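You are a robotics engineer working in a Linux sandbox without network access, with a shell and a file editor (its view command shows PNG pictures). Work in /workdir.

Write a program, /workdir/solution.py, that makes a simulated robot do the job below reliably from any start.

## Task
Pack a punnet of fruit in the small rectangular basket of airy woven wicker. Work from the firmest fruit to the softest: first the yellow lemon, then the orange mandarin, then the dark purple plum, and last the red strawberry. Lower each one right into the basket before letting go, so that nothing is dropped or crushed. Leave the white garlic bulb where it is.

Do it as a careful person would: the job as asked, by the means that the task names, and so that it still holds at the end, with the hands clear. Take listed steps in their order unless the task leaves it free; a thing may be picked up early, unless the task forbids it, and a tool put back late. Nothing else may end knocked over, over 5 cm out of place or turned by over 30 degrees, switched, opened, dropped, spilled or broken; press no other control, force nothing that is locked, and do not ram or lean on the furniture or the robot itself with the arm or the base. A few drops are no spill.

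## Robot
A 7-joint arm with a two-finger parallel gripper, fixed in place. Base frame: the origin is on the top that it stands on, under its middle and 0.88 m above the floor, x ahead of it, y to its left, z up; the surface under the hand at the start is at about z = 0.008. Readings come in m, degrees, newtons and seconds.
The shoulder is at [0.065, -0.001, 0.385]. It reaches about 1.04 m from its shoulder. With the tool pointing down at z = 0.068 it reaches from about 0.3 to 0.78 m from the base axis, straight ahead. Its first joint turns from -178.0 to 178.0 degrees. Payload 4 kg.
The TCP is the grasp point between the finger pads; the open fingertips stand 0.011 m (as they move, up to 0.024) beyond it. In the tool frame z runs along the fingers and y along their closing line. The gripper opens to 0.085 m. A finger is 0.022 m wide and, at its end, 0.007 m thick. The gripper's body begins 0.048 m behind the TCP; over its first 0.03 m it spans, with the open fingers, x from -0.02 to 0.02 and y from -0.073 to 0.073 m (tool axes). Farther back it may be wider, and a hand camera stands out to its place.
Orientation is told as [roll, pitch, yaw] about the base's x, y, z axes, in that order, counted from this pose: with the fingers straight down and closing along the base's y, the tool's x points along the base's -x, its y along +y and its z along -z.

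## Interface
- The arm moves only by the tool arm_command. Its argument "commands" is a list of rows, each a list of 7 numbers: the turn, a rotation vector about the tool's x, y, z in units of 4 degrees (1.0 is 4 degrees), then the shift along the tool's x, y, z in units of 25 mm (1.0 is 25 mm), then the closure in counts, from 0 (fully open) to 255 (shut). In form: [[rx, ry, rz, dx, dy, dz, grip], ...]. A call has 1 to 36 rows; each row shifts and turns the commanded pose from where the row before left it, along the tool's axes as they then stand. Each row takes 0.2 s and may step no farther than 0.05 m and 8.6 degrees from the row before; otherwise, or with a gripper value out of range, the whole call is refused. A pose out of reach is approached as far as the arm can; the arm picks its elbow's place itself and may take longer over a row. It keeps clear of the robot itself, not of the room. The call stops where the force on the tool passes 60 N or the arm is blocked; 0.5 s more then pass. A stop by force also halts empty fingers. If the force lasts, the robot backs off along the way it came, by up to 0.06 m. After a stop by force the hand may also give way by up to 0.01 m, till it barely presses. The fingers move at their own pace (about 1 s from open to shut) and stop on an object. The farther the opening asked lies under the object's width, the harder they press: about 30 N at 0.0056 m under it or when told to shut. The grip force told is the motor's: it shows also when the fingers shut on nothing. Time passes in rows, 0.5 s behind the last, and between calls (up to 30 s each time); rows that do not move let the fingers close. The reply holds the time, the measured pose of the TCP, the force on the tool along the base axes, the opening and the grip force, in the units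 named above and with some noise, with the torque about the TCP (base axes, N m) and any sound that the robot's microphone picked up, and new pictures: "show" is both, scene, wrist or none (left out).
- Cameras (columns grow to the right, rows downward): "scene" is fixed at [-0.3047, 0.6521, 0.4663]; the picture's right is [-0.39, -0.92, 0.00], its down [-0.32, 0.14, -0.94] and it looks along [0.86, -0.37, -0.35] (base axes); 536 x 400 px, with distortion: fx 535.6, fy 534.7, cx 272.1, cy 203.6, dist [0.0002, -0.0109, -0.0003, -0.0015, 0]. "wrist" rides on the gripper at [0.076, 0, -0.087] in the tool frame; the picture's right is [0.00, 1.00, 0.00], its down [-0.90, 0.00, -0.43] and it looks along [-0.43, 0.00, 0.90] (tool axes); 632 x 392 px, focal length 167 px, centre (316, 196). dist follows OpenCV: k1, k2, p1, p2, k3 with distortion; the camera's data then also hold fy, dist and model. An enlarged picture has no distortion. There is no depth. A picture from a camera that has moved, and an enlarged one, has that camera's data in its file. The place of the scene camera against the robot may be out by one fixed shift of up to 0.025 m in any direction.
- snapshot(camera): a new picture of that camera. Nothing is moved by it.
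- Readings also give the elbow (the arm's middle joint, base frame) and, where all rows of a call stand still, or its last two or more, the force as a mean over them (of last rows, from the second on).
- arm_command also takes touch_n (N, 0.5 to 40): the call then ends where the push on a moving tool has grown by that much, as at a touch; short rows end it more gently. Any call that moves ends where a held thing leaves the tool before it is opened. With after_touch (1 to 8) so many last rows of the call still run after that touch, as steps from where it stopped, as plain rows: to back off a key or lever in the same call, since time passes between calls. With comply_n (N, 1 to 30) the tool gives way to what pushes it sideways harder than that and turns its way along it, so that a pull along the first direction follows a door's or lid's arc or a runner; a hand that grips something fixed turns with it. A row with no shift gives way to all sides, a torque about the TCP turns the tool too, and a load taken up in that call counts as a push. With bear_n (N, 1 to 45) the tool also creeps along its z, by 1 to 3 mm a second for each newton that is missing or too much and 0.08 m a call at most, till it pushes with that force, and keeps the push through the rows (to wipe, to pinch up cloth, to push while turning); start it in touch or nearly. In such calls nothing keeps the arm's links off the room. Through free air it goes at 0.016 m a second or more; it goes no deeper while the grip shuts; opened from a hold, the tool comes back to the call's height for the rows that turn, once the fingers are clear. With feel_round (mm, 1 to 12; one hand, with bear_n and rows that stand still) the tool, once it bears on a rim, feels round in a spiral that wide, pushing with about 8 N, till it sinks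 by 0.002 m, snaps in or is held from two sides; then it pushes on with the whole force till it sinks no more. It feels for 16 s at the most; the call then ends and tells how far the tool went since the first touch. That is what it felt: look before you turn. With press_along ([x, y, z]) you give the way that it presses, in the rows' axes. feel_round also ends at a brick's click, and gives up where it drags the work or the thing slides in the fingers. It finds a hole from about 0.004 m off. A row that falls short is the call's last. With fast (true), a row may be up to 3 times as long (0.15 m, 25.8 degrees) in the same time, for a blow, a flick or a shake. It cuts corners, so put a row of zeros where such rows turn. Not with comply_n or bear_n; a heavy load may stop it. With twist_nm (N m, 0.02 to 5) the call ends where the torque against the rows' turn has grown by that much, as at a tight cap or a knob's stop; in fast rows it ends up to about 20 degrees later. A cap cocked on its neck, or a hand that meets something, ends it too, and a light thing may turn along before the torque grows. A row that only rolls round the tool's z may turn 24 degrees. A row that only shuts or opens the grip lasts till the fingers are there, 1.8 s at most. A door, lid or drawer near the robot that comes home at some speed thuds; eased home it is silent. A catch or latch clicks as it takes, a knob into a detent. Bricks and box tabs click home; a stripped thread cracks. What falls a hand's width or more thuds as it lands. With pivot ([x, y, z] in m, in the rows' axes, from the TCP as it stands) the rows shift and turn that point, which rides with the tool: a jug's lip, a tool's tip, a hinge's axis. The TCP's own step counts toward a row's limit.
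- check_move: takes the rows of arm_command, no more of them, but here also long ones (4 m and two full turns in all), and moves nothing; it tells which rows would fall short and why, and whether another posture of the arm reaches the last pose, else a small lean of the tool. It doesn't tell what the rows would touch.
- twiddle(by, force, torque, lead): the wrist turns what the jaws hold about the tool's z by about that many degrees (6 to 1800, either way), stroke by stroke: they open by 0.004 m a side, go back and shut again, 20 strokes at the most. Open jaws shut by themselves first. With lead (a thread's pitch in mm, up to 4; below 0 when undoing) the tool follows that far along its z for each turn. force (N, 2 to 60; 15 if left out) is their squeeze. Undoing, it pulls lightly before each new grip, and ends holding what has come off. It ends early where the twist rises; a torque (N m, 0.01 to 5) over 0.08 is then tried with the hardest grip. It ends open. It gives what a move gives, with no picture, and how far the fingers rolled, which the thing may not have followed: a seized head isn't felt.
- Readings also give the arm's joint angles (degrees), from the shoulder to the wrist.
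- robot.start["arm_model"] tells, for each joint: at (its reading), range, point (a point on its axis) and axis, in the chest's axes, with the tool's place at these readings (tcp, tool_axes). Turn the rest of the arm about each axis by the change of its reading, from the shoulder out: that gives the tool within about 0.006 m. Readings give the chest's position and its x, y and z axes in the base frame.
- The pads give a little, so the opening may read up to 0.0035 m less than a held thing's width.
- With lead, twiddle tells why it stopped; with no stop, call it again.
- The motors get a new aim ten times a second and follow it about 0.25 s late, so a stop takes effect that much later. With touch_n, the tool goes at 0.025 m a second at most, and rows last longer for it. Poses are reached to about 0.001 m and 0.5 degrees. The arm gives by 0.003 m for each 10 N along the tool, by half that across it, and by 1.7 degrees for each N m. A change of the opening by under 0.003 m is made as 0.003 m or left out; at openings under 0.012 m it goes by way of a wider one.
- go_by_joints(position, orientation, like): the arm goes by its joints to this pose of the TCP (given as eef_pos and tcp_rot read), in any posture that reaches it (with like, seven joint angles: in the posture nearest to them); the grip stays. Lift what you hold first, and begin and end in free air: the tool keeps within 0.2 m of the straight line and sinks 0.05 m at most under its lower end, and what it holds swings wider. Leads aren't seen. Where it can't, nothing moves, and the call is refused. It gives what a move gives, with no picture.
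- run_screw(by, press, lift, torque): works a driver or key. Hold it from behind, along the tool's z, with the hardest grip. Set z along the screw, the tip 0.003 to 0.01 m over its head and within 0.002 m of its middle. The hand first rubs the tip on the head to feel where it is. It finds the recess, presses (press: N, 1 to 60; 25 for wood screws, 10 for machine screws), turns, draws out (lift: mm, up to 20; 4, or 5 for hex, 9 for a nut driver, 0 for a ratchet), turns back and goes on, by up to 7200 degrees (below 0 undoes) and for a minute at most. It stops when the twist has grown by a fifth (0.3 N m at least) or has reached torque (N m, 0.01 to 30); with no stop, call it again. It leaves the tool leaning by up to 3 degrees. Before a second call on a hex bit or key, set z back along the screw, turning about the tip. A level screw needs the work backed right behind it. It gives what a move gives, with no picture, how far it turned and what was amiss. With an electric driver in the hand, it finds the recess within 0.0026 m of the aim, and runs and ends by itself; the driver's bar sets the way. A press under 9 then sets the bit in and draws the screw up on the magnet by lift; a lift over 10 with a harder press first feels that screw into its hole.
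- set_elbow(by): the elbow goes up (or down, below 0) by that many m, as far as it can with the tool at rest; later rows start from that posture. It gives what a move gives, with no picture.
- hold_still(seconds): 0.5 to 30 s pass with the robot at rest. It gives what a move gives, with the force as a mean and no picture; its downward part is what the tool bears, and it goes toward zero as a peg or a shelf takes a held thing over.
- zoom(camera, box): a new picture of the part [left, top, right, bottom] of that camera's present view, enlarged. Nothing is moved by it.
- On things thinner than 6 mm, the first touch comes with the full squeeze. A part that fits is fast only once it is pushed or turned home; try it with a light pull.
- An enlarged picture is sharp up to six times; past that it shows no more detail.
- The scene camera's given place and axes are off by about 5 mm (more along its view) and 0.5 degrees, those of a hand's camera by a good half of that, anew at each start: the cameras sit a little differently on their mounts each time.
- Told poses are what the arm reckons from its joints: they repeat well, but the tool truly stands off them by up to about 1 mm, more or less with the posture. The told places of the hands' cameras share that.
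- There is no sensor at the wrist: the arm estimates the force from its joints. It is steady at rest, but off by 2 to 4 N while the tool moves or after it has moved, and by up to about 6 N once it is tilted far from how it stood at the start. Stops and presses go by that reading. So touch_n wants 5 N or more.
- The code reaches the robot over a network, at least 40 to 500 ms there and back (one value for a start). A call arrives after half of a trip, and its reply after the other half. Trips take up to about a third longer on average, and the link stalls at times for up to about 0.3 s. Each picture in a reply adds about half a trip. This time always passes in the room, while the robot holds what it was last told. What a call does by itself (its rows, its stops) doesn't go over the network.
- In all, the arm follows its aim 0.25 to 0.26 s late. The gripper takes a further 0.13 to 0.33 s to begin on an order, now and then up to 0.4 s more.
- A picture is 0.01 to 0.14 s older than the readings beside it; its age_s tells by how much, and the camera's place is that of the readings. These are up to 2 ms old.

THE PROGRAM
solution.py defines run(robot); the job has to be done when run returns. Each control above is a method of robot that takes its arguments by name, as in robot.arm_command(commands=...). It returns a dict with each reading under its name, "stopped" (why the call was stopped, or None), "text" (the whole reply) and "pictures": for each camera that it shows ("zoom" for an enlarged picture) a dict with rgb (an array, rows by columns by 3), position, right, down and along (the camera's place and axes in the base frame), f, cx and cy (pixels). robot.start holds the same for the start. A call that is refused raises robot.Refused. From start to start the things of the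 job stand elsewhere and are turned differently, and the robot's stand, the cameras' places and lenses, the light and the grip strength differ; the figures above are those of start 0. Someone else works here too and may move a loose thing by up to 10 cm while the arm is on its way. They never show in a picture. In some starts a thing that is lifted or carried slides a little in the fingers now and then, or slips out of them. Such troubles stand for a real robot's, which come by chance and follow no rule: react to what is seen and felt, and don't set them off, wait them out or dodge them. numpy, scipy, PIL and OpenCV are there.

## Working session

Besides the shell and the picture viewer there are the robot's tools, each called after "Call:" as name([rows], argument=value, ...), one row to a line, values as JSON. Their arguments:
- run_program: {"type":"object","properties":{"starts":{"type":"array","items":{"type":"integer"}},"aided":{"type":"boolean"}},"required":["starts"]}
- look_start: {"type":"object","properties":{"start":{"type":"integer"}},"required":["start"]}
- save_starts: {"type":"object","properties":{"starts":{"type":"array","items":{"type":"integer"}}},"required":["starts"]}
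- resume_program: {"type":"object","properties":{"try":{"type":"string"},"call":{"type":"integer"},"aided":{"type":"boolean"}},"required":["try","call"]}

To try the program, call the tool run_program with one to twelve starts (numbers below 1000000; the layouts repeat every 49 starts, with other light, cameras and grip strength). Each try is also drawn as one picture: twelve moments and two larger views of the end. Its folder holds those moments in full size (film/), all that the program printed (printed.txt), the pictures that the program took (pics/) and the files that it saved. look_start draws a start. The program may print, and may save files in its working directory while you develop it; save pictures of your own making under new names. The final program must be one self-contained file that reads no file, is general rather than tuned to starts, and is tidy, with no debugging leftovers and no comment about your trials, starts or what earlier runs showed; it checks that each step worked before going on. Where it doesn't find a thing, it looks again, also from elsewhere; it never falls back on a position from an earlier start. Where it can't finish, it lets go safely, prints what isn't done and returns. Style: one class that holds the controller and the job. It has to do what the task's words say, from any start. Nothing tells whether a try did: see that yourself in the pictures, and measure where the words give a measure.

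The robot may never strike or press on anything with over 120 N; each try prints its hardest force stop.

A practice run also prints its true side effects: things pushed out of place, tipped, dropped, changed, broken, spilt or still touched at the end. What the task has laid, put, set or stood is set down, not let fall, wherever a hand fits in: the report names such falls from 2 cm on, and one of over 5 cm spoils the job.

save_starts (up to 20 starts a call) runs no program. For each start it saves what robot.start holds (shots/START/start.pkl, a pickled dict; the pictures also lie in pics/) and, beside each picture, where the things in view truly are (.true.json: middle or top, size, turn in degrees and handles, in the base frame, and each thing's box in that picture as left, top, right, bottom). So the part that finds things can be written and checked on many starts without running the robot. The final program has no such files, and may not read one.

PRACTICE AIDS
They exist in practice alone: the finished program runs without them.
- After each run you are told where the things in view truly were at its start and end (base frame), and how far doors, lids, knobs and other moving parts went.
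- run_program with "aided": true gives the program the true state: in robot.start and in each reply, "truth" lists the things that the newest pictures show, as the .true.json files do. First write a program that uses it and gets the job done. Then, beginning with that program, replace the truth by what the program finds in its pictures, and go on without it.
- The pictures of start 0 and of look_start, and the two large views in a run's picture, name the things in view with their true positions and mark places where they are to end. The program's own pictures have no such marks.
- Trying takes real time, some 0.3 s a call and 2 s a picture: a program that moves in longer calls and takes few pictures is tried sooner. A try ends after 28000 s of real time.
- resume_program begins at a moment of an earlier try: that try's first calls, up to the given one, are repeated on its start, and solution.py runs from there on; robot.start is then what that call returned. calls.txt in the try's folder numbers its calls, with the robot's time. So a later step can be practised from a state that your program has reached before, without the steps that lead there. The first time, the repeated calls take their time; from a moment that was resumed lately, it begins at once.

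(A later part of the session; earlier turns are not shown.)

```bash
cd /workdir; ls; ls dev; wc -l dev/*.py; cat dev/core.py
```

```text
dev
pics
runs
shots
solution.py
start0
base.py
build.py
core.py
hood.py
kin.py
layout.py
mont.py
tri.py
vision_truth.py
   45 dev/base.py
    5 dev/build.py
  685 dev/core.py
   11 dev/hood.py
   27 dev/kin.py
   54 dev/layout.py
    8 dev/mont.py
   16 dev/tri.py
   88 dev/vision_truth.py
  939 total
"""Pack a lemon, a mandarin, a plum and a strawberry into a wicker basket, firmest first.

A pose is a 6-vector: the TCP's place (m), the hand's lean (a level rotation vector, rad)
and its yaw (rad). A basket is (x, y, heading). All places are in the base frame.
"""
from collections import namedtuple

import cv2
import numpy as np
from scipy.optimize import least_squares
from scipy.spatial.transform import Rotation

# radii: half sizes (m); depth: how far the fingertips reach past the middle (m);
# squeeze: the least grip force that is to hold it (N);
# slot: its place along and across the basket (m), and the hand's turn, roll and pitch there (deg).
Kind = namedtuple("Kind", "radii depth squeeze slot")
Body = namedtuple("Body", "centre axes")

FRUIT = {
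    "lemon": Kind(np.array([0.0425, 0.029, 0.028]), 0.013, 6.0, (-0.072, 0.0, 0, -17, 0)),
    "mandarin": Kind(np.array([0.031, 0.031, 0.023]), 0.011, 5.0, (0.064, -0.014, 0, 13, 0)),
    "plum": Kind(np.array([0.0255, 0.024, 0.0265]), 0.013, 3.5, (0.005, 0.020, 14, 0, 6)),
    "strawberry": Kind(np.array([0.0145, 0.013, 0.0135]), 0.009, 2.5, (-0.006, -0.025, 0, 0, 0)),
}

BASKET_HALF = np.array([0.125, 0.055])
BASKET_CORNER = 0.015
BASKET_WALL = 0.004
BASKET_RIM = 0.070
MUG_RADIUS, MUG_TOP = 0.045, 0.110

# The fixed kitchen: the drainboard's level, the back wall, and the highest TCP level at which
# the arm, with its elbow swung out to the left, passes under the hood over the corner.
BOARD_Z = 0.008
WALL_X = 0.724
LOW_Z = 0.17
SWING = np.radians(68)

STAGE = np.array([0.27, 0.43, 0.32, 0.0, 0.0, np.pi])
STAGE_JOINTS = np.array([108.0, 60.0, 96.0, 91.0, -58.0, 92.0, -23.0])
SURVEY = np.array([0.45, 0.37, 0.38, 0.0, 0.0, np.pi])
MAX_OPENING = 0.085
DOWN = np.diag([-1.0, 1.0, -1.0])
UP = np.array([0.0, 0.0, 1.0])


class PunnetPacker:
    """The robot's controller and the packing job."""

    def __init__(self, robot):
        self.robot = robot
        self.state = robot.start
        self.opening = MAX_OPENING
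        self.random = np.random.default_rng(0)

        model = robot.start["arm_model"]
        joints = np.array(model["point"] + [model["tcp"]]) + robot.start["chest position"]
        self.shoulder = joints[1]
        self.upper_arm, self.forearm, self.hand_length = np.linalg.norm(
            np.diff(joints[[1, 3, 5, 7]], axis=0), axis=1)

        wrist = robot.start["pictures"]["wrist"]
        tool = self.axes(self.pose)
        self.lens = {key: wrist[key] for key in ("f", "cx", "cy")}
        self.frame = np.array(wrist["rgb"].shape[1::-1])
        self.mount = tool.T @ (wrist["position"] - self.pose[:3])
        self.mount_axes = tool.T @ np.column_stack([wrist["right"], wrist["down"], wrist["along"]])
        self.mount_error = np.zeros(3)

        self.basket = None
        self.mug = None
        self.fruit = {}
        self.packed = []
        self.held = None
        self.in_hand = None
        self.slot_signs = None

    # ------------------------------------------------------------------ geometry

    @staticmethod
    def wrap(angle):
        return (angle + np.pi) % (2 * np.pi) - np.pi

    @staticmethod
    def unit(vector):
        return vector / np.maximum(np.linalg.norm(vector, axis=-1, keepdims=True), 1e-12)

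    @staticmethod
    def spin(yaw):
        return Rotation.from_rotvec(np.multiply.outer(yaw, UP)).as_matrix()

    def axes(self, pose):
        """The tool's axes, as columns, for one pose or many."""
        lean = Rotation.from_rotvec(pose[..., 3:] * [1, 1, 0]).as_matrix()
        return lean @ self.spin(pose[..., 5]) @ DOWN

    def pose_of(self, place, axes):
        fingers = axes[..., 2]
        lean = self.unit(np.cross(fingers, UP)) * np.arccos(np.clip(-fingers[..., 2:], -1, 1))
        level = Rotation.from_rotvec(-lean).as_matrix() @ axes @ DOWN
        yaw = np.arctan2(level[..., 1, 0], level[..., 0, 0])
        return np.concatenate([place, lean[..., :2], yaw[..., None]], axis=-1)

    @property
    def pose(self):
        turn = Rotation.from_euler("xyz", self.state["tcp_rot"], degrees=True).as_matrix()
        return self.pose_of(np.array(self.state["eef_pos"]), turn @ DOWN)

    def backed(self, pose, distance):
        """The pose drawn back along the fingers."""
        moved = pose.copy()
        moved[..., :3] -= self.axes(pose)[..., 2] * np.asarray(distance)[..., None]
        return moved

    def raised(self, pose, height):
        """The pose drawn back along the fingers till the TCP is at that height."""
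        return self.backed(pose, (pose[..., 2] - height) / self.axes(pose)[..., 2, 2])

    def in_basket_frame(self, points):
        return (points - [*self.basket[:2], 0.0]) @ self.spin(self.basket[2])

    def inside_basket(self, point):
        return bool(np.all(np.abs(self.in_basket_frame(point)[:2]) < BASKET_HALF))

    # ------------------------------------------------------------------ the arm

    def arm_frame(self, pose):
        """The wrist's place and distance, and the axes out to it, to the left and up."""
        wrist = self.backed(pose, self.hand_length)[..., :3]
        span = np.linalg.norm(wrist - self.shoulder, axis=-1, keepdims=True)
        out = (wrist - self.shoulder) / span
        left = self.unit(np.cross(UP, out))
        return wrist, span, out, left, np.cross(out, left)

    def swing(self):
        """How far the elbow is swung out to the left, about the line from shoulder to wrist."""
        _, _, _, left, up = self.arm_frame(self.pose)
        elbow = np.array(self.state["elbow"]) - self.shoulder
        return np.arctan2(elbow @ left, elbow @ up)

    def elbow_at(self, pose, swing):
        _, span, out, left, up = self.arm_frame(pose)
        along = (span ** 2 + self.upper_arm ** 2 - self.forearm ** 2) / (2 * span)
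        aside = np.sqrt(np.maximum(self.upper_arm ** 2 - along ** 2, 0.0))
        return self.shoulder + along * out + aside * (np.cos(swing) * up + np.sin(swing) * left)

    def last_joint(self, pose, swing=SWING):
        """The angle that the arm's last joint takes at a pose."""
        axes = self.axes(pose)
        forearm = self.arm_frame(pose)[0] - self.elbow_at(pose, swing)
        hinge = np.cross(forearm, axes[..., 2])
        return np.arctan2(np.sum(hinge * axes[..., 0], -1), -np.sum(hinge * axes[..., 1], -1))

    def strain(self, pose):
        """Zero where the arm takes a pose with ease; grows near the ends of its reach and joints."""
        span = self.arm_frame(pose)[1][..., 0]
        joint = self.last_joint(pose)
        too_far = np.maximum(span - (self.upper_arm + self.forearm - 0.014), 0.0)
        too_near = np.maximum(0.28 - span, 0.0)
        twisted = np.maximum(joint - np.radians(150), 0) + np.maximum(-joint - np.radians(160), 0)
        return too_far + too_near + 0.03 * twisted

    def counts(self):
        return int(np.clip(round(255 * (1 - self.opening / MAX_OPENING)), 0, 255))

    def command(self, rows, **options):
        self.state = self.robot.arm_command(commands=np.asarray(rows, float).tolist(), **options)
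        if self.held and self.state["grasp_force"] < 0.3 * FRUIT[self.held].squeeze:
            self.rest()
            if self.state["grasp_force"] < 0.3 * FRUIT[self.held].squeeze:
                self.regain_hold()

    def rest(self, seconds=0.5):
        self.state = self.robot.hold_still(seconds=seconds)

    @staticmethod
    def line(start, goal, step=0.03):
        """Poses one row apart from start to goal."""
        change = goal - start
        turn = np.linalg.norm(change[3:5]) + abs(change[5])
        count = int(np.ceil(max(np.linalg.norm(change[:3]) / step, turn / np.radians(7.5), 1)))
        return start + np.linspace(0, 1, count + 1)[1:, None] * change

    def follow(self, path, **options):
        """Run along the poses; returns why the arm stopped, or None."""
        for first in range(0, len(path), 30):
            poses = np.vstack([self.pose, path[first:first + 30]])
            axes = self.axes(poses)
            back = axes[:-1].transpose(0, 2, 1)
            turns = Rotation.from_matrix(back @ axes[1:]).as_rotvec(degrees=True) / 4
            shifts = np.einsum("nij,nj->ni", back, np.diff(poses[:, :3], axis=0)) / 0.025
            if np.linalg.norm(turns[0]) > 2.1 or np.linalg.norm(shifts[0]) > 1.95:
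                return "it fell short"
            grip = np.full((len(turns), 1), self.counts())
            self.command(np.hstack([turns, shifts, grip]), **options)
            if self.state["stopped"]:
                return self.state["stopped"]
        return None

    def off_by(self, goal):
        """The way from the present pose to the goal, turning the short way round."""
        change = goal - self.pose
        change[5] = self.wrap(change[5])
        return change

    def move(self, goal, step=0.03, **options):
        """Go straight to a pose nearby; returns why the arm stopped, or None."""
        return self.follow(self.line(self.pose, self.pose + self.off_by(goal), step), **options)

    def arrive(self, goal):
        """Go straight to a pose in free air, and make sure of it."""
        for _ in range(3):
            change = self.off_by(goal)
            if np.linalg.norm(change[:3]) < 0.0015 and np.linalg.norm(change[3:]) < 0.012:
                return
            stopped = self.move(goal)
            if stopped:
                raise RuntimeError(f"the arm was stopped: {stopped}")
        if np.linalg.norm(self.off_by(goal)[:3]) > 0.005:
            raise RuntimeError("a pose was out of reach")

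    def feel_down(self, goal, step):
        """Go gently to a pose; False if something is in the way."""
        for _ in range(4):
            before = np.array(self.state["force"])
            if not self.move(goal, step, touch_n=6.0):
                return True
            left = np.linalg.norm(self.off_by(goal)[:3])
            if left < 0.002:
                return True
            if np.linalg.norm(self.state["force"] - before) > 3.5:
                return False
        return False

    def keep_elbow_out(self):
        swing = self.swing()
        if abs(swing - SWING) > np.radians(8):
            rise = self.elbow_at(self.pose, SWING)[2] - self.elbow_at(self.pose, swing)[2]
            if abs(rise) > 0.015:
                self.state = self.robot.set_elbow(by=float(rise))

    def travel(self, goal):
        """Cross the counter: over what stands on it, under the hood, turning away from the wall."""
        start, goal = self.pose, goal.copy()
        joint_now = np.radians(self.state["joint angles"][6])
        joint_turn = self.last_joint(goal) - joint_now
        goal[5] = start[5] + joint_turn - self.wrap(joint_turn - (goal[5] - start[5]))

        for level in (self.travel_height(), self.travel_height() + MUG_TOP - BASKET_RIM):
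            for limit in (WALL_X, WALL_X - 0.13):
                stops = [start]
                for end in (start, goal):
                    over = self.raised(end, max(min(end[2], LOW_Z), level))
                    over[0] = min(over[0], limit)
                    stops.append(over)
                stops.append(goal)
                path = np.vstack([self.line(a, b) for a, b in zip(stops, stops[1:])
                                  if np.abs(a - b).max() > 0.002] or [goal])
                room = self.room_clearance(self.placed_points(path, self.hand_and_load()))
                if room.min() > min(0.015, room[0] - 0.002, room[-1] - 0.002):
                    break
            else:
                continue
            break
        stopped = self.follow(path)
        if stopped:
            raise RuntimeError(f"the arm was stopped: {stopped}")
        self.arrive(goal)

    def travel_height(self):
        """The TCP level at which the fingers and their load pass over the basket and the fruit."""
        hang = 0.025
        if self.held:
            hang = max(hang, self.in_hand.centre[2] + FRUIT[self.held].radii[1] + 0.004)
        return BASKET_RIM + 0.018 + hang

    def take_posture(self):
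        """Leave the hood behind and swing the elbow out to the left."""
        away = self.pose
        away[:3] = STAGE[:3]
        self.arrive(away)
        like = STAGE_JOINTS.copy()
        if self.state["joint angles"][1] < 0:
            like[:3] = like[0] - 180, -like[1], like[2] - 180
        angles = Rotation.from_matrix(self.axes(STAGE) @ DOWN).as_euler("xyz", degrees=True)
        self.state = self.robot.go_by_joints(
            position=STAGE[:3].tolist(), orientation=angles.tolist(), like=like.tolist())
        self.keep_elbow_out()
        if self.swing() < SWING - np.radians(20):
            raise RuntimeError("the elbow did not swing out")

    # ------------------------------------------------------------------ the gripper

    @staticmethod
    def tip_reach(opening):
        """How far the fingertips stand beyond the TCP."""
        return np.sqrt(0.0572 ** 2 - (opening / 2 - 0.005) ** 2) - 0.032

    def set_opening(self, opening):
        """Drive the fingers to an opening and wait till they are there or rest on something."""
        self.opening = float(np.clip(opening, 0.0, MAX_OPENING))
        self.state = self.robot.arm_command(commands=[[0, 0, 0, 0, 0, 0, self.counts()]])
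        for _ in range(4):
            width = self.state["grip_width"]
            if abs(width - self.opening) < 0.001 and self.state["grasp_force"] < 1.0:
                return
            self.rest()
            if abs(self.state["grip_width"] - width) < 0.0003:
                return

    def squeeze(self, name, width):
        """Close in small steps till the fruit is held just firmly enough."""
        kind = FRUIT[name]
        opening = width - 0.001 - 0.0005 * kind.squeeze
        while opening > 2 * kind.radii.min() - 0.013:
            self.set_opening(opening)
            if self.state["grasp_force"] >= kind.squeeze:
                return True
            opening -= 0.0033
        return False

    def regain_hold(self):
        """The grip has gone slack: take the fruit again if it is still between the fingers."""
        name = self.held
        if self.sees_in_hand() and self.squeeze(name, self.opening):
            return
        self.held = None
        self.fruit.pop(name, None)
        raise RuntimeError(f"the {name} slipped out of the fingers")

    # ------------------------------------------------------------------ clearances

    def hand_points(self, opening):
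        """Points on the hand's skin, in the tool frame."""
        half, tip = opening / 2, self.tip_reach(opening)
        # Along a finger's back: out from the pad, up from the tip, half its width.
        edge = np.array([(0, 0, 11), (7, 0, 11), (12.5, 5, 9), (14.5, 35, 9), (15.6, 39, 11),
< truncated lines 364-406 >
...e, positive outside."""
        over = np.abs(self.in_basket_frame(points)[..., :2]) - (BASKET_HALF - BASKET_CORNER)
        along, across = over[..., 0], over[..., 1]
        return self.prism_distance(along, across) - BASKET_CORNER

    def basket_clearance(self, points, inside):
        outline = self.outline_distance(points)
        level = -outline - BASKET_WALL if inside else outline
        return self.prism_distance(level, points[..., 2] - BASKET_RIM).min(-1)

    def room_clearance(self, points):
        distance = WALL_X - points[..., 0]
        if self.mug is not None:
            level = np.linalg.norm(points[..., :2] - self.mug, axis=-1) - MUG_RADIUS
            distance = np.minimum(distance, self.prism_distance(level, points[..., 2] - MUG_TOP))
        return distance.min(-1)

    def fruit_clearance(self, points, but):
        least = np.full(len(points), 0.1)
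        for name, body in self.fruit.items():
            if name != but and np.linalg.norm(points[:, 0] - body.centre, axis=1).min() < 0.2:
                radii = FRUIT[name].radii + 0.0005
                scaled = (points - body.centre) @ (body.axes / radii)
                size = np.linalg.norm(scaled, axis=-1)
                distance = size * (size - 1) / np.linalg.norm(scaled / radii, axis=-1)
                least = np.minimum(least, distance.min(-1))
        return least

    @staticmethod
    def soft_least(values, softness=0.0015):
        return -softness * np.logaddexp.reduce(-np.array(values) / softness, axis=0)

    # ------------------------------------------------------------------ planning

    @staticmethod
    def half_height(name, axes):
        return np.linalg.norm(axes[..., 2, :] * FRUIT[name].radii, axis=-1)

    @staticmethod
    def width_along(name, body, direction):
        return 2 * np.linalg.norm(direction @ body.axes * FRUIT[name].radii, axis=-1)

    def grasp_poses(self, name, turns):
        """The hand round a fruit, for each of these leans and yaws."""
        kind, body = FRUIT[name], self.fruit[name]
        poses = np.hstack([np.tile(body.centre, (len(turns), 1)), turns])
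        return self.backed(poses, self.tip_reach(2 * kind.radii[1]) - kind.depth)

    def plan_grasp(self, name, shunned=()):
        """The pose to take a fruit from, and the opening to come in with."""
        kind, body = FRUIT[name], self.fruit[name]
        outward = np.arctan2(*(body.centre - self.shoulder)[1::-1])
        leans = [(size * np.sin(outward + way), -size * np.cos(outward + way))
                 for size, way in [(np.radians(size), 0.0) for size in range(0, 46, 3)]
                 + [(0.25, way) for way in np.arange(1, 8) * np.pi / 4]]
        if name == "lemon":
            length = np.arctan2(body.axes[1, 0], body.axes[0, 0])
            yaws = length + np.radians([-16, -8, 0, 8, 16, 164, 172, 180, 188, 196])
        else:
            yaws = self.pose[5] + np.radians(np.arange(0, 360, 10))
        poses = self.grasp_poses(name, np.array([(*lean, yaw) for lean in leans for yaw in yaws]))
        axes = self.axes(poses)
        widths = self.width_along(name, body, axes[..., 1])
        inside = self.inside_basket(body.centre)
        ground = body.centre[2] - self.half_height(name, body.axes)
        strain = self.strain(poses) + self.strain(self.raised(poses, self.hover_height(name)))
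        cost = (3 * strain + 0.012 * np.linalg.norm(poses[:, 3:5], axis=1)
                + 0.02 * np.abs(axes[:, 2, 1])
                + 0.0006 * np.abs(self.last_joint(poses) - np.radians(self.state["joint angles"][6])))
        if name == "lemon":
            cost += 0.03 * np.abs(axes[..., 1] @ body.axes[:, 0])
        for pose in shunned:
            cost += 0.02 * np.cos(poses[:, 5] - pose[5]) ** 8

        options = []
        for gap in (0.014, 0.007):
            opening = 2 * kind.radii[1] + gap
            points = self.placed_points(poses, self.hand_points(opening), (0.0, 0.015, 0.04))
            clear = self.soft_least([
                np.full(len(poses), 0.014), self.fruit_clearance(points, name),
                self.basket_clearance(points, inside), self.room_clearance(points) - 0.008,
                0.006 + 3 * (points[..., 2].min(-1) - ground - 0.002)])
            total = cost - clear - 0.6 * gap
            best = np.argmin(total)
            options.append((total[best], clear[best], poses[best], widths[best] + gap))
        _, clear, pose, opening = min(options, key=lambda option: option[0])
        if clear < -0.006 or self.strain(pose) > 0.012:
            raise RuntimeError(f"there is no way to get at the {name}")
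        return pose, opening

    def hover_height(self, name):
        return max(self.fruit[name].centre[2] + 0.1, BASKET_RIM + 0.05)

    def plan_basket_view(self):
        """A pose over the basket, the fingers along its length, from which the camera sees it."""
        poses, cost = [], []
        for yaw in self.basket[2] + np.array([-0.5, 0.5]) * np.pi:
            ahead = self.spin(yaw)[:, 0]
            for shift in np.arange(0.075, -0.06, -0.015):
                for lean in (0.0, 0.2):
                    poses.append([*(self.basket[:2] + shift * ahead[:2]), 0.155,
                                  lean * ahead[1], -lean * ahead[0], yaw])
                    cost.append(-0.05 * shift + 0.002 * lean - 0.003 * (ahead[0] + ahead[1]))
        poses = np.array(poses)
        room = self.room_clearance(self.placed_points(poses, self.hand_and_load()))
        return poses[np.argmin(cost + 0.3 * self.strain(poses) - np.minimum(room, 0.025))]

    def slot_for(self, name):
        """The fruit's usual place in the basket, with the plum's side towards the wall."""
        along, across, turn, roll, pitch = FRUIT[name].slot
        end, side = self.slot_signs
        return np.array([end * along, side * across,
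                         *np.radians([end * side * turn, end * roll, side * pitch])])

    def release_poses(self, choices, flip):
        """The hand's poses that stand the held fruit on the basket's floor at these choices."""
        along, across, turn, roll, pitch = choices.T
        tilt = Rotation.from_euler("xyz", np.column_stack([roll, pitch, turn - np.pi / 2]))
        axes = self.spin(self.basket[2]) @ tilt.as_matrix() @ self.spin(flip) @ DOWN
        fruit_axes = axes @ self.in_hand.axes
        height = BASKET_WALL + self.half_height(self.held, fruit_axes)
        centres = (np.column_stack([along, across, height]) @ self.spin(self.basket[2]).T
                   + [*self.basket[:2], 0.0])
        return self.pose_of(centres - axes @ self.in_hand.centre, axes), fruit_axes

    def plan_release(self):
        """The pose that sets the held fruit down with most room, and how much room that is."""
        name = self.held
        slot = self.slot_for(name)
        flip = np.pi * (np.cos(self.pose[5] - self.basket[2] + np.pi / 2) < 0)
        hand = self.hand_points(self.release_opening())
        load = self.skin(name, self.in_hand)

        def judge(choices):
            poses, fruit_axes = self.release_poses(choices, flip)
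            fingers = self.placed_points(poses, hand, (0.0, 0.012, 0.03))
            fruit = self.placed_points(poses, load, (0.0, 0.015, 0.035))
            clear = self.soft_least([
                self.basket_clearance(fingers, True), self.fruit_clearance(fingers, name),
                self.basket_clearance(fruit, True) + 0.002, self.fruit_clearance(fruit, name) + 0.002,
                self.room_clearance(fingers) - 0.005,
                0.008 + 3 * (fingers[..., 2].min(-1) - BASKET_WALL - 0.003)], 0.0008)
            stray = np.linalg.norm(choices[:, :2] - slot[:2], axis=1)
            cost = (np.logaddexp(0, (0.007 - clear) / 0.001) * 0.001
                    + 0.6 * np.minimum(stray, 0.008) * (name != "strawberry") + 0.03 * stray
                    + 0.002 * np.linalg.norm(choices[:, 2:] - slot[2:], axis=1)
                    + 0.012 * (1 - fruit_axes[:, 2, 2]) + self.strain(poses))
            return cost, clear, poses

        span = np.array([0.09, 0.035, 1.2, 0.35, 0.4])
        results = [self.search(judge, slot, 0.2 * span, span)]
        if results[0][1] < 0.003:
            seeds = self.random.uniform(-span, span, (1500, 5)) * [1, 1, 1, 0.7, 0.5]
            costs = np.concatenate([judge(part)[0] for part in np.split(seeds, 6)])
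            results += [self.search(judge, seeds[index], 0.15 * span, span)
                        for index in np.argsort(costs)[:4]]
        _, clear, pose = min(results, key=lambda result: result[0])
        return pose, clear

    def search(self, judge, mean, spread, span):
        """Cross-entropy search for the cheapest choice within the span."""
        best = mean
        for _ in range(14):
            choices = np.clip(mean + spread * self.random.standard_normal((90, len(mean))), -span, span)
            choices[0] = best
            verdict = judge(choices)
            order = np.argsort(verdict[0])
            best, elite = choices[order[0]], choices[order[:12]]
            mean, spread = elite.mean(0), 0.5 * spread + 0.5 * elite.std(0)
        return [part[order[0]] for part in verdict]

    def release_opening(self):
        return self.state["grip_width"] + 0.0065

#VISION#

    # ------------------------------------------------------------------ the job

    def pick(self, name, shunned):
        """Come down on a fruit in stages, looking anew at each, and lift it."""
        kind = FRUIT[name]
        grasp, opening = self.plan_grasp(name, shunned)
        self.opening = min(opening, MAX_OPENING)
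        self.travel(self.raised(grasp, self.hover_height(name)))
        sightings = []
        if self.look_at_fruit(name, sightings) > 0.03:
            raise RuntimeError(f"the {name} has been moved")

        grasp, opening = self.plan_grasp(name, shunned)
        self.opening = min(opening, MAX_OPENING)
        if np.linalg.norm(self.off_by(grasp)[3:]) > 0.25:
            self.travel(self.raised(grasp, self.hover_height(name)))
        self.arrive(self.backed(grasp, 0.09))
        for back in (kind.radii[2] + kind.depth + 0.012, 0.0):
            goal = self.backed(grasp, back)
            if back:
                self.arrive(goal)
            elif not self.feel_down(goal, 0.005):
                shunned.append(grasp)
                raise RuntimeError(f"the fingers met something beside the {name}")
            if self.look_at_fruit(name, sightings) > 0.009:
                raise RuntimeError(f"the {name} has been moved")
            grasp = self.grasp_poses(name, grasp[None, 3:])[0]
        if np.linalg.norm(self.off_by(grasp)[:3]) > 0.002:
            self.feel_down(grasp, 0.003)

        body, axes = self.fruit[name], self.axes(self.pose)
        if not self.squeeze(name, self.width_along(name, body, axes[:, 1])):
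            shunned.append(grasp)
            raise RuntimeError(f"the fingers closed beside the {name}")
        self.held = name
        self.in_hand = Body(axes.T @ (body.centre - self.pose[:3]) * [1, 0, 1], axes.T @ body.axes)
        self.note_hold()
        del self.fruit[name]
        stopped = self.move(self.raised(self.pose, self.travel_height()), 0.015)
        if stopped:
            raise RuntimeError(f"the arm was stopped: {stopped}")

    def view_basket(self):
        """Go over the basket and find it and what lies in it, following it if it was moved."""
        for _ in range(4):
            self.keep_elbow_out()
            self.travel(self.plan_basket_view())
            if self.look_at_basket() < 0.03:
                return
        raise RuntimeError("the basket does not stay in view")

    def place(self):
        """Lower the held fruit onto the basket's floor and let go."""
        name = self.held
        self.view_basket()
        if self.slot_signs is None:
            ahead = self.spin(self.basket[2])[0]
            self.slot_signs = (1 if ahead[0] < 0 else -1, 1 if ahead[1] > 0 else -1)
        self.check_hold()
        release, clear = self.plan_release()
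        print(f"{name}: setting it down with {1000 * clear:.0f} mm of room")
        self.arrive(self.raised(release, self.travel_height()))
        if self.look_at_basket() > 0.004 or self.check_hold() > 0.003:
            raise RuntimeError("the basket or the fruit has shifted")

        if not self.feel_down(self.backed(release, 0.012), 0.005):
            raise RuntimeError(f"the {name} met something on its way down")
        self.check_hold()
        self.feel_down(self.backed(self.pose, -self.gap_below()), 0.002)
        if self.gap_below() > 0.008:
            raise RuntimeError(f"the {name} did not get down to the basket's floor")
        self.let_go()

    def held_body(self):
        axes = self.axes(self.pose)
        return Body(self.pose[:3] + axes @ self.in_hand.centre, axes @ self.in_hand.axes)

    def gap_below(self, ground=BASKET_WALL):
        """How far the hand can go along the fingers till the fruit or a fingertip is down."""
        body = self.held_body()
        tips = self.placed_points(self.pose[None], self.hand_points(self.opening))[0, :, 2].min()
        lowest = min(body.centre[2] - self.half_height(self.held, body.axes), tips - 0.001)
        return (lowest - ground) / -self.axes(self.pose)[2, 2]

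    def let_go(self):
        name, self.fruit[self.held] = self.held, self.held_body()
        opening, self.held = self.release_opening(), None
        self.set_opening(opening)
        if self.state["grasp_force"] > 1.0:
            self.set_opening(opening + 0.004)
        self.move(self.backed(self.pose, 0.03), 0.008)
        self.withdraw()

    def withdraw(self):
        """Draw the hand back along the fingers till it is above everything."""
        if self.pose[2] < self.travel_height() - 0.003:
            self.move(self.raised(self.pose, self.travel_height()), 0.02)

    def pack(self, name):
        """Get one fruit into the basket, starting afresh after each setback."""
        shunned = []
        for _ in range(10):
            try:
                self.withdraw()
                if not self.held:
                    if name not in self.fruit:
                        self.survey(name)
                    self.pick(name, shunned)
                self.place()
                self.packed.append(name)
                self.view_basket()
                if name in self.fruit and self.inside_basket(self.fruit[name].centre):
                    return True
                self.packed.remove(name)
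            except (RuntimeError, self.robot.Refused) as setback:
                print(f"{name}: {setback}")
        return False

    def run(self):
        self.take_posture()
        self.survey(None)
        for name in FRUIT:
            if not self.pack(name):
                break
        self.withdraw()
        print("packed", self.packed)


def run(robot):
    PunnetPacker(robot).run()
```

```bash
cd /workdir; cat dev/vision_truth.py; cat dev/build.py; cat dev/mont.py
```

```text
    # ------------------------------------------------------------------ pictures

    def picture(self, points, tag):
        pose = self.pose; axes = self.axes(pose)
        seen = (points - pose[:3] - axes @ self.mount) @ (axes @ self.mount_axes)
        px = self.lens["f"] * seen[:, :2] / np.maximum(seen[:, 2:], 0.02) + [self.lens["cx"], self.lens["cy"]]
        low, high = np.clip(px.min(0), 0, self.frame - 30), np.clip(px.max(0), 30, self.frame)
        rep = self.robot.zoom(camera="wrist", box=[int(v) for v in (*low, *high)])
        self.log(tag, rep)
        self.truth = {t["name"]: t for t in rep["truth"]}
        return rep["pictures"]["zoom"]

    def log(self, tag, rep):
        import pickle
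        for k, p in rep["pictures"].items():
            p = dict(p); p["png"] = cv2.imencode(".png", p.pop("rgb"))[1]
            with open("log.pkl", "ab") as f:
                pickle.dump(dict(tag=tag, pic=p, truth=rep.get("truth"), pose=self.pose, held=self.held, in_hand=self.in_hand, opening=self.opening,
                                 state={k: v for k, v in self.state.items() if k not in ("pictures", "text", "truth")}), f)

    @staticmethod
    def cube(centre, half):
        return centre + np.array([(x, y, z) for x in (-1, 1) for y in (-1, 1) for z in (-1, 1)]) * half

    def tbody(self, name):
        t = self.truth[name]
        return Body(np.array(t["centre"]), self.spin(np.radians(t["yaw"])))

    def tbasket(self):
        t = self.truth["condiment basket"]; a = np.radians(t["yaw"])
        if self.basket is not None and np.cos(a - self.basket[2]) < 0: a += np.pi
        return np.array([*t["centre"][:2], a])

    def survey(self, name):
        if name is not None:
            self.travel(SURVEY)
        else:
            print("stage", self.state["joint angles"], self.state["time"])
            self.log("cal", self.robot.zoom(camera="wrist", box=[216, 205, 416, 329]))
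            self.arrive(SURVEY)
        self.log("start", self.robot.start) if name is None else None
        self.log("cal", self.robot.zoom(camera="wrist", box=[216, 205, 416, 329]))
        self.log("wide", self.robot.snapshot(camera="wrist"))
        rep = self.robot.zoom(camera="wrist", box=[116, 0, 516, 248]); self.log("survey", rep)
        self.truth = {t["name"]: t for t in rep["truth"]}
        self.basket = self.tbasket(); self.mug = np.array([0.619, 0.395])
        for n in FRUIT:
            if n in self.truth: self.fruit[n] = self.tbody(n)
        print("survey", self.state["joint angles"], np.degrees(self.swing()), np.degrees(self.last_joint(self.pose)), self.state["time"])

    def look_at_fruit(self, name, sightings):
        self.picture(self.cube(self.fruit[name].centre, FRUIT[name].radii.max() + (0.015 if sightings else 0.05)), f"fruit{len(sightings)}:{name}")
        sightings.append(1)
        if name not in self.truth:
            del self.fruit[name]; raise RuntimeError(f"the {name} is gone")
        old, self.fruit[name] = self.fruit[name], self.tbody(name)
        moved = np.linalg.norm(old.centre - self.fruit[name].centre)
        if moved > 0.003: print("moved", name, len(sightings), old.centre, self.fruit[name].centre, self.state["time"])
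        return moved

    def look_at_basket(self):
        box = self.cube(np.array([0, 0, 0.035]), [0.15, 0.075, 0.035]) @ self.spin(self.basket[2]).T + [*self.basket[:2], 0]
        self.picture(box, "basket")
        old, self.basket = self.basket, self.tbasket()
        for n in self.packed:
            if n in self.truth: self.fruit[n] = self.tbody(n)
        print("   basket", self.basket.round(3), "j7", self.state["joint angles"][6], round(np.degrees(self.last_joint(self.pose))), "swing", round(np.degrees(self.swing())),
              {n: ((self.in_basket_frame(self.fruit[n].centre) * 1000).round().tolist(), self.truth.get(n, {}).get("tilt")) for n in self.packed}, self.state["time"])
        return np.linalg.norm(old[:2] - self.basket[:2])

    def hand_picture(self, tag):
        self.picture(self.cube(self.held_body().centre, FRUIT[self.held].radii.max() + 0.008), tag + ":" + self.held)

    def sees_in_hand(self):
        self.hand_picture("slack")
        return self.held in self.truth and np.linalg.norm(self.tbody(self.held).centre - self.held_body().centre) < 0.015

    def note_hold(self):
        self.hand_picture("hold0")
        print(self.held, "held", self.state["grip_width"], self.state["grasp_force"], "lean", np.degrees(self.pose[3:]).round(), "j7", self.state["joint angles"][6], self.state["time"])

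    def check_hold(self):
        self.hand_picture("hold")
        new = self.axes(self.pose).T @ (self.tbody(self.held).centre - self.pose[:3])
        slid = np.linalg.norm(new - self.in_hand.centre)
        if slid > 0.002: print("   slid", ((new - self.in_hand.centre) * 1000).round(1), self.state["grasp_force"], self.truth[self.held]["tilt"])
        self.in_hand = Body(new, self.in_hand.axes)
        return slid
import sys
core=open('/workdir/dev/core.py').read()
s=core.replace('#VISION#\n',open(sys.argv[1]).read())
for extra in sys.argv[2:]: s+='\n\n'+open(extra).read()
open('/workdir/solution.py','w').write(s)
import sys
from PIL import Image
out,cols=sys.argv[1],int(sys.argv[2]); fs=sys.argv[3:]
ims=[Image.open(f).convert('RGB') for f in fs]
w=max(i.width for i in ims); h=max(i.height for i in ims)
im=Image.new('RGB',(w*cols,h*((len(ims)+cols-1)//cols)))
for j,i in enumerate(ims): im.paste(i,(w*(j%cols),h*(j//cols)))
im.save(out)
```

```bash
cd /workdir; sed -n 358,410p dev/core.py; ls runs; ls runs/* | head -40
```

```text
        index = np.arange(count) + 0.5
        z, angle = 1 - 2 * index / count, 2.39996 * index
        ball = np.column_stack([np.sqrt(1 - z * z) * np.cos(angle),
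                                np.sqrt(1 - z * z) * np.sin(angle), z])
        return body.centre + (ball * FRUIT[name].radii) @ body.axes.T

    def hand_and_load(self):
        points = self.hand_points(self.opening)
        return np.vstack([points, self.skin(self.held, self.in_hand)]) if self.held else points

    def placed_points(self, poses, points, sweep=(0.0,)):
        """Tool-frame points at each pose, and on the way in along the fingers."""
        swept = np.vstack([points - back * UP for back in sweep])
        return swept @ self.axes(poses).transpose(0, 2, 1) + poses[:, None, :3]

    @staticmethod
    def prism_distance(outside, above):
        """Signed distance from an upright prism, given those from its outline and its top."""
        return np.where((outside > 0) & (above > 0), np.hypot(outside, above),
                        np.maximum(outside, above))

    def outline_distance(self, points):
        """Signed level distance from the basket's outline, positive outside."""
        over = np.abs(self.in_basket_frame(points)[..., :2]) - (BASKET_HALF - BASKET_CORNER)
        along, across = over[..., 0], over[..., 1]
        return self.prism_distance(along, across) - BASKET_CORNER

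    def basket_clearance(self, points, inside):
        outline = self.outline_distance(points)
        level = -outline - BASKET_WALL if inside else outline
        return self.prism_distance(level, points[..., 2] - BASKET_RIM).min(-1)

    def room_clearance(self, points):
        distance = WALL_X - points[..., 0]
        if self.mug is not None:
            level = np.linalg.norm(points[..., :2] - self.mug, axis=-1) - MUG_RADIUS
            distance = np.minimum(distance, self.prism_distance(level, points[..., 2] - MUG_TOP))
        return distance.min(-1)

    def fruit_clearance(self, points, but):
        least = np.full(len(points), 0.1)
        for name, body in self.fruit.items():
            if name != but and np.linalg.norm(points[:, 0] - body.centre, axis=1).min() < 0.2:
                radii = FRUIT[name].radii + 0.0005
                scaled = (points - body.centre) @ (body.axes / radii)
                size = np.linalg.norm(scaled, axis=-1)
                distance = size * (size - 1) / np.linalg.norm(scaled / radii, axis=-1)
                least = np.minimum(least, distance.min(-1))
        return least

    @staticmethod
    def soft_least(values, softness=0.0015):
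        return -softness * np.logaddexp.reduce(-np.array(values) / softness, axis=0)
002_start0
003_start0
004_start0
005_start2
006_start0
006_start11
006_start2
006_start4
006_start5
006_start9
007_start2
runs/002_start0:
calls.txt
film
film.png
log.pkl
pics
printed.txt
solution.py

runs/003_start0:
calls.txt
film
film.png
log.pkl
pics
printed.txt
solution.py

runs/004_start0:
calls.txt
film
film.png
log.pkl
pics
printed.txt
solution.py

runs/005_start2:
calls.txt
film
film.png
log.pkl
pics
printed.txt
solution.py

runs/006_start0:
calls.txt
film
film.png
```

View /workdir/start0/pics/000_scene.png

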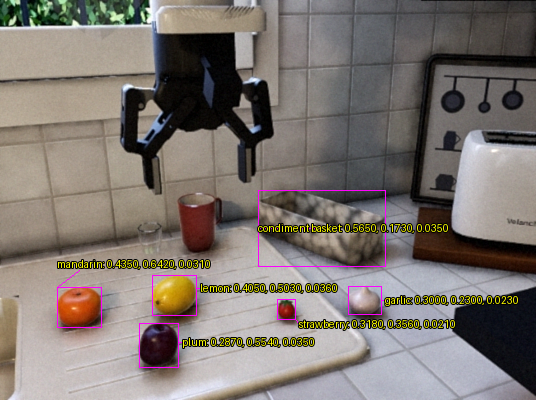

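```bash
cd /workdir; sed -n 330,358p dev/core.py; sed -i 's/STAGE_JOINTS = np.array(\[108.0, 60.0, 96.0, 91.0, -58.0, 92.0, -23.0\])/STAGE_JOINTS = np.array([107.0, 55.0, 92.0, 89.0, -55.0, 92.0, -17.0])/' dev/core.py; python3 dev/build.py dev/vision_truth.py; python3 -c "import ast;ast.parse(open('solution.py').read())"
```

```text
    # ------------------------------------------------------------------ clearances

    def hand_points(self, opening):
        """Points on the hand's skin, in the tool frame."""
        half, tip = opening / 2, self.tip_reach(opening)
        # Along a finger's back: out from the pad, up from the tip, half its width.
        edge = np.array([(0, 0, 11), (7, 0, 11), (12.5, 5, 9), (14.5, 35, 9), (15.6, 39, 11),
                         (21, 42, 13.5), (28, 45, 13.5), (32, 51, 13.5), (32, 57, 13.5),
                         (max(36, 66.5 - 1000 * half), 98, 13.5)]) / 1000
        run = np.r_[0, np.cumsum(np.linalg.norm(np.diff(edge[:, :2], axis=0), axis=1))]
        marks = np.union1d(run, np.arange(0.0, run[-1], 0.007))
        finger = [[np.interp(mark, run, column) for column in edge.T] for mark in marks]
        finger += [(0.007, up, 0.011) for up in (0.01, 0.02, 0.03)]
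        finger += [(0.008, up, 0.018) for up in (0.043, 0.055, 0.07)]
        points = [(x * wide, y * (half + out), tip - up)
                  for out, up, wide in finger for x in (-1, 1) for y in (-1, 1)]
        for x_range, wide, z_range in (((-0.055, -0.03), 0.02, (-0.075, -0.12)),
                                       ((0.06, 0.097), 0.018, (-0.075, -0.11)),
                                       ((0.03, 0.077), 0.047, (-0.14, -0.165))):
            points += [(x, y, z) for x in x_range for y in (-wide, wide) for z in z_range]
        points += [(0.046 * np.cos(a), 0.046 * np.sin(a), z)
                   for a in np.arange(8) * np.pi / 4 for z in (-0.1, -0.2, -0.31)]
        return np.array(points)

    @staticmethod
    def skin(name, body, count=100):
        """Points spread evenly over a fruit."""
        index = np.arange(count) + 0.5
```

Call:
run_program(starts=[0,1], aided=true)

```text
start 0: the program crashed; ended at 26 s after 17 calls; force stops 0; side effects: lemon is still touched; picture: runs/008_start0/film.png
truly, at the start (base frame, m): lemon middle [0.405, 0.503, 0.036], turned 131.0 degrees; condiment basket middle [0.565, 0.173, 0.035], turned -157.0 degrees; mandarin middle [0.435, 0.642, 0.031], turned 16.0 degrees; plum middle [0.287, 0.554, 0.035], turned 84.0 degrees; strawberry middle [0.318, 0.356, 0.021], turned 24.0 degrees; garlic middle [0.3, 0.23, 0.023], turned -90.0 degrees
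truly, at the end (base frame, m): lemon middle [0.405, 0.503, 0.036], turned 131.0 degrees; condiment basket middle [0.565, 0.173, 0.035], turned -157.0 degrees; mandarin middle [0.435, 0.642, 0.031], turned 16.0 degrees; plum middle [0.287, 0.554, 0.035], turned 84.0 degrees; strawberry middle [0.318, 0.356, 0.021], turned 24.0 degrees; red mug middle [0.619, 0.395, 0.058], turned -60.0 degrees; garlic middle [0.3, 0.23, 0.023], turned -90.0 degrees
stage [106.7, 52.1, 88.0, 88.6, -51.8, 89.4, -18.9] 9.3
survey [77.3, 49.8, 81.9, 68.5, -50.0, 97.8, -8.8] 61.385043918888776 -7.004126481927942 11.8
Traceback (most recent call last):
  File "solution.py", line 772, in run
    PunnetPacker(robot).run()
    ~~~~~~~~~~~~~~~~~~~~~~~^^
  File "solution.py", line 765, in run
    if not self.pack(name):
           ~~~~~~~~~^^^^^^
  File "solution.py", line 750, in pack
    self.pick(name, shunned)
    ~~~~~~~~~^^^^^^^^^^^^^^^
  File "solution.py", line 679, in pick
    self.note_hold()
    ~~~~~~~~~~~~~~^^
  File "solution.py", line 632, in note_hold
    self.hand_picture("hold0")
    ~~~~~~~~~~~~~~~~~^^^^^^^^^
  File "solution.py", line 625, in hand_picture
    self.picture(self.cube(self.held_body().centre, FRUIT[self.held].radii.max() + 0.008), tag + ":" + self.held)
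    ~~~~~~~~~~~~^^^^^^^^^^^^^^^^^^^^^^^^^^^^^^^^^^^^^^^^^^^^^^^^^^^^^^^^^^^^^^^^^^^^^^^^^^^^^^^^^^^^^^^^^^^^^^^^^
  File "solution.py", line 562, in picture
    self.log(tag, rep)
    ~~~~~~~~^^^^^^^^^^
  File "solution.py", line 571, in log
    pickle.dump(dict(tag=tag, pic=p, truth=rep.get("truth"), pose=self.pose, held=self.held, in_hand=self.in_hand, opening=self.opening,
    ~~~~~~~~~~~^^^^^^^^^^^^^^^^^^^^^^^^^^^^^^^^^^^^^^^^^^^^^^^^^^^^^^^^^^^^^^^^^^^^^^^^^^^^^^^^^^^^^^^^^^^^^^^^^^^^^^^^^^^^^^^^^^^^^^^^^
_pickle.PicklingError: Can't pickle <class '<run_path>.Body'>: import of module '<run_path>' failed

start 1: the program crashed; ended at 5 s after 3 calls; force stops 0; side effects: none; picture: runs/008_start1/film.png
truly, at the start (base frame, m): lemon middle [0.331, 0.469, 0.036], turned 3.0 degrees; condiment basket middle [0.662, 0.12, 0.035], turned -90.0 degrees; mandarin middle [0.244, 0.639, 0.031], turned 114.0 degrees; plum middle [0.356, 0.326, 0.035], turned -63.0 degrees; strawberry middle [0.484, 0.678, 0.021], turned 30.0 degrees; toaster lever middle [0.359, -0.187, 0.157], slid to -0.0 (shut 0.0, open 0.076); toaster middle [0.379, -0.163, 0.125], turned -40.0 degrees; garlic middle [0.3, 0.23, 0.023], turned -90.0 degrees; toaster board middle [0.365, -0.18, 0.015], turned -130.0 degrees
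truly, at the end (base frame, m): lemon middle [0.331, 0.469, 0.036], turned 3.0 degrees; condiment basket middle [0.662, 0.12, 0.035], turned -90.0 degrees; mandarin middle [0.244, 0.639, 0.031], turned 114.0 degrees; plum middle [0.356, 0.326, 0.035], turned -63.0 degrees; strawberry middle [0.484, 0.678, 0.021], turned 30.0 degrees; garlic middle [0.3, 0.23, 0.023], turned -90.0 degrees; red mug middle [0.619, 0.395, 0.058], turned -60.0 degrees
truly, parts that move: toaster lever slides from 0 (shut) to 76 (open) mm: -0 at the start, -0 to -0 on the way, -0 at the end
Traceback (most recent call last):
  File "solution.py", line 772, in run
    PunnetPacker(robot).run()
    ~~~~~~~~~~~~~~~~~~~~~~~^^
  File "solution.py", line 762, in run
    self.take_posture()
    ~~~~~~~~~~~~~~~~~^^
  File "solution.py", line 281, in take_posture
    self.arrive(away)
    ~~~~~~~~~~~^^^^^^
  File "solution.py", line 220, in arrive
    raise RuntimeError("a pose was out of reach")
RuntimeError: a pose was out of reach
```

```bash
cd /workdir; cat runs/008_start1/calls.txt; python3 - <<'E'
import pickle,numpy as np
for i in range(20):
    s=pickle.load(open(f'shots/{i}/start.pkl','rb'))
    print(i,s['eef_pos'],s['tcp_rot'],s['joint angles'],s['elbow'])
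E
```

```text
1 3.3 s arm_command
2 4.1 s arm_command
3 4.9 s arm_command
0 [0.182, 0.5119, 0.292] [0.0, 0.0, 0.0] [77.6, 34.7, 1.9, 79.6, -1.2, 65.8, 104.5] [0.1171, 0.2331, 0.7311]
1 [0.3739, 0.0464, 0.39] [0.0, -0.1, 0.0] [-106.0, -30.7, -78.5, 105.4, -30.4, 82.4, -146.3] [0.1109, 0.214, 0.7431]
2 [0.3589, 0.1126, 0.3864] [0.0, 0.0, 0.0] [-43.5, 15.7, -78.0, 105.4, 16.1, 72.0, 140.8] [0.131, -0.082, 0.7921]
3 [0.3731, 0.0503, 0.3085] [0.0, -0.1, 0.0] [73.5, 37.0, 99.1, 119.0, -38.6, 72.3, -138.6] [0.1459, 0.244, 0.717]
4 [0.4691, 0.2168, 0.2959] [0.0, 0.0, -0.1] [5.7, 31.1, -34.0, 91.8, 19.0, 62.9, 135.3] [0.274, 0.0152, 0.747]
5 [0.3691, 0.0729, 0.2925] [0.0, 0.0, -0.1] [-32.7, 18.1, -56.7, 117.6, 18.8, 53.7, 145.8] [0.161, -0.075, 0.786]
6 [0.3628, 0.0999, 0.3299] [0.0, 0.0, 0.0] [-38.6, 19.5, -71.6, 112.9, 21.0, 62.3, 137.9] [0.1589, -0.092, 0.7828]
7 [0.5001, 0.205, 0.3445] [0.0, -0.2, 0.0] [1.2, 32.0, -39.3, 82.2, 20.7, 72.9, 137.8] [0.2798, -0.0021, 0.7441]
8 [0.3658, 0.087, 0.3846] [0.0, 0.0, 0.0] [-49.6, 17.9, -81.7, 105.8, 18.6, 72.4, 142.4] [0.132, -0.1012, 0.7869]
9 [0.3663, 0.3208, 0.2873] [0.0, 0.0, 0.0] [39.8, 25.6, -9.0, 97.1, 4.6, 57.7, 129.5] [0.2021, 0.1119, 0.7651]
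10 [0.3594, 0.1113, 0.2831] [0.0, 0.0, 0.0] [-20.3, 17.6, -50.0, 118.4, 17.3, 51.4, 140.7] [0.172, -0.0501, 0.787]
11 [0.3258, 0.3259, 0.3088] [0.0, 0.0, 0.0] [45.7, 21.1, -6.6, 99.5, 2.8, 59.5, 126.7] [0.169, 0.1041, 0.7781]
12 [0.1743, 0.4256, 0.3672] [0.0, 0.0, 0.0] [71.6, 20.2, -4.5, 89.1, 1.7, 70.8, 103.6] [0.111, 0.1361, 0.7799]
13 [0.3703, 0.0635, 0.2961] [0.0, 0.1, 0.1] [-26.3, 14.3, -45.0, 117.4, 12.6, 53.1, 154.6] [0.146, -0.0512, 0.7941]
14 [0.4274, 0.3352, 0.3244] [0.0, 0.0, 0.0] [35.4, 30.0, -11.0, 82.4, 5.9, 68.2, 132.8] [0.234, 0.117, 0.7499]
15 [0.2667, 0.3777, 0.2897] [0.0, 0.0, 0.0] [55.1, 23.9, -8.5, 99.4, 4.1, 57.1, 115.0] [0.1608, 0.1361, 0.7699]
16 [0.3657, 0.0583, 0.2804] [0.0, 0.0, 0.0] [-34.0, 18.3, -55.1, 119.9, 19.4, 51.0, 147.9] [0.161, -0.0779, 0.7859]
17 [0.2288, 0.3951, 0.3732] [0.0, 0.0, 0.0] [64.2, 18.5, -3.4, 90.4, 1.2, 71.2, 112.1] [0.1232, 0.1171, 0.784]
18 [0.4566, 0.1812, 0.3335] [0.0, 0.0, -0.1] [-3.5, 26.8, -41.3, 93.0, 18.8, 67.3, 137.9] [0.2451, -0.0182, 0.7622]
19 [0.423, 0.1805, 0.3705] [0.0, 0.0, 0.0] [-3.6, 20.0, -40.8, 94.2, 13.7, 70.9, 139.9] [0.1988, -0.0161, 0.7821]
```

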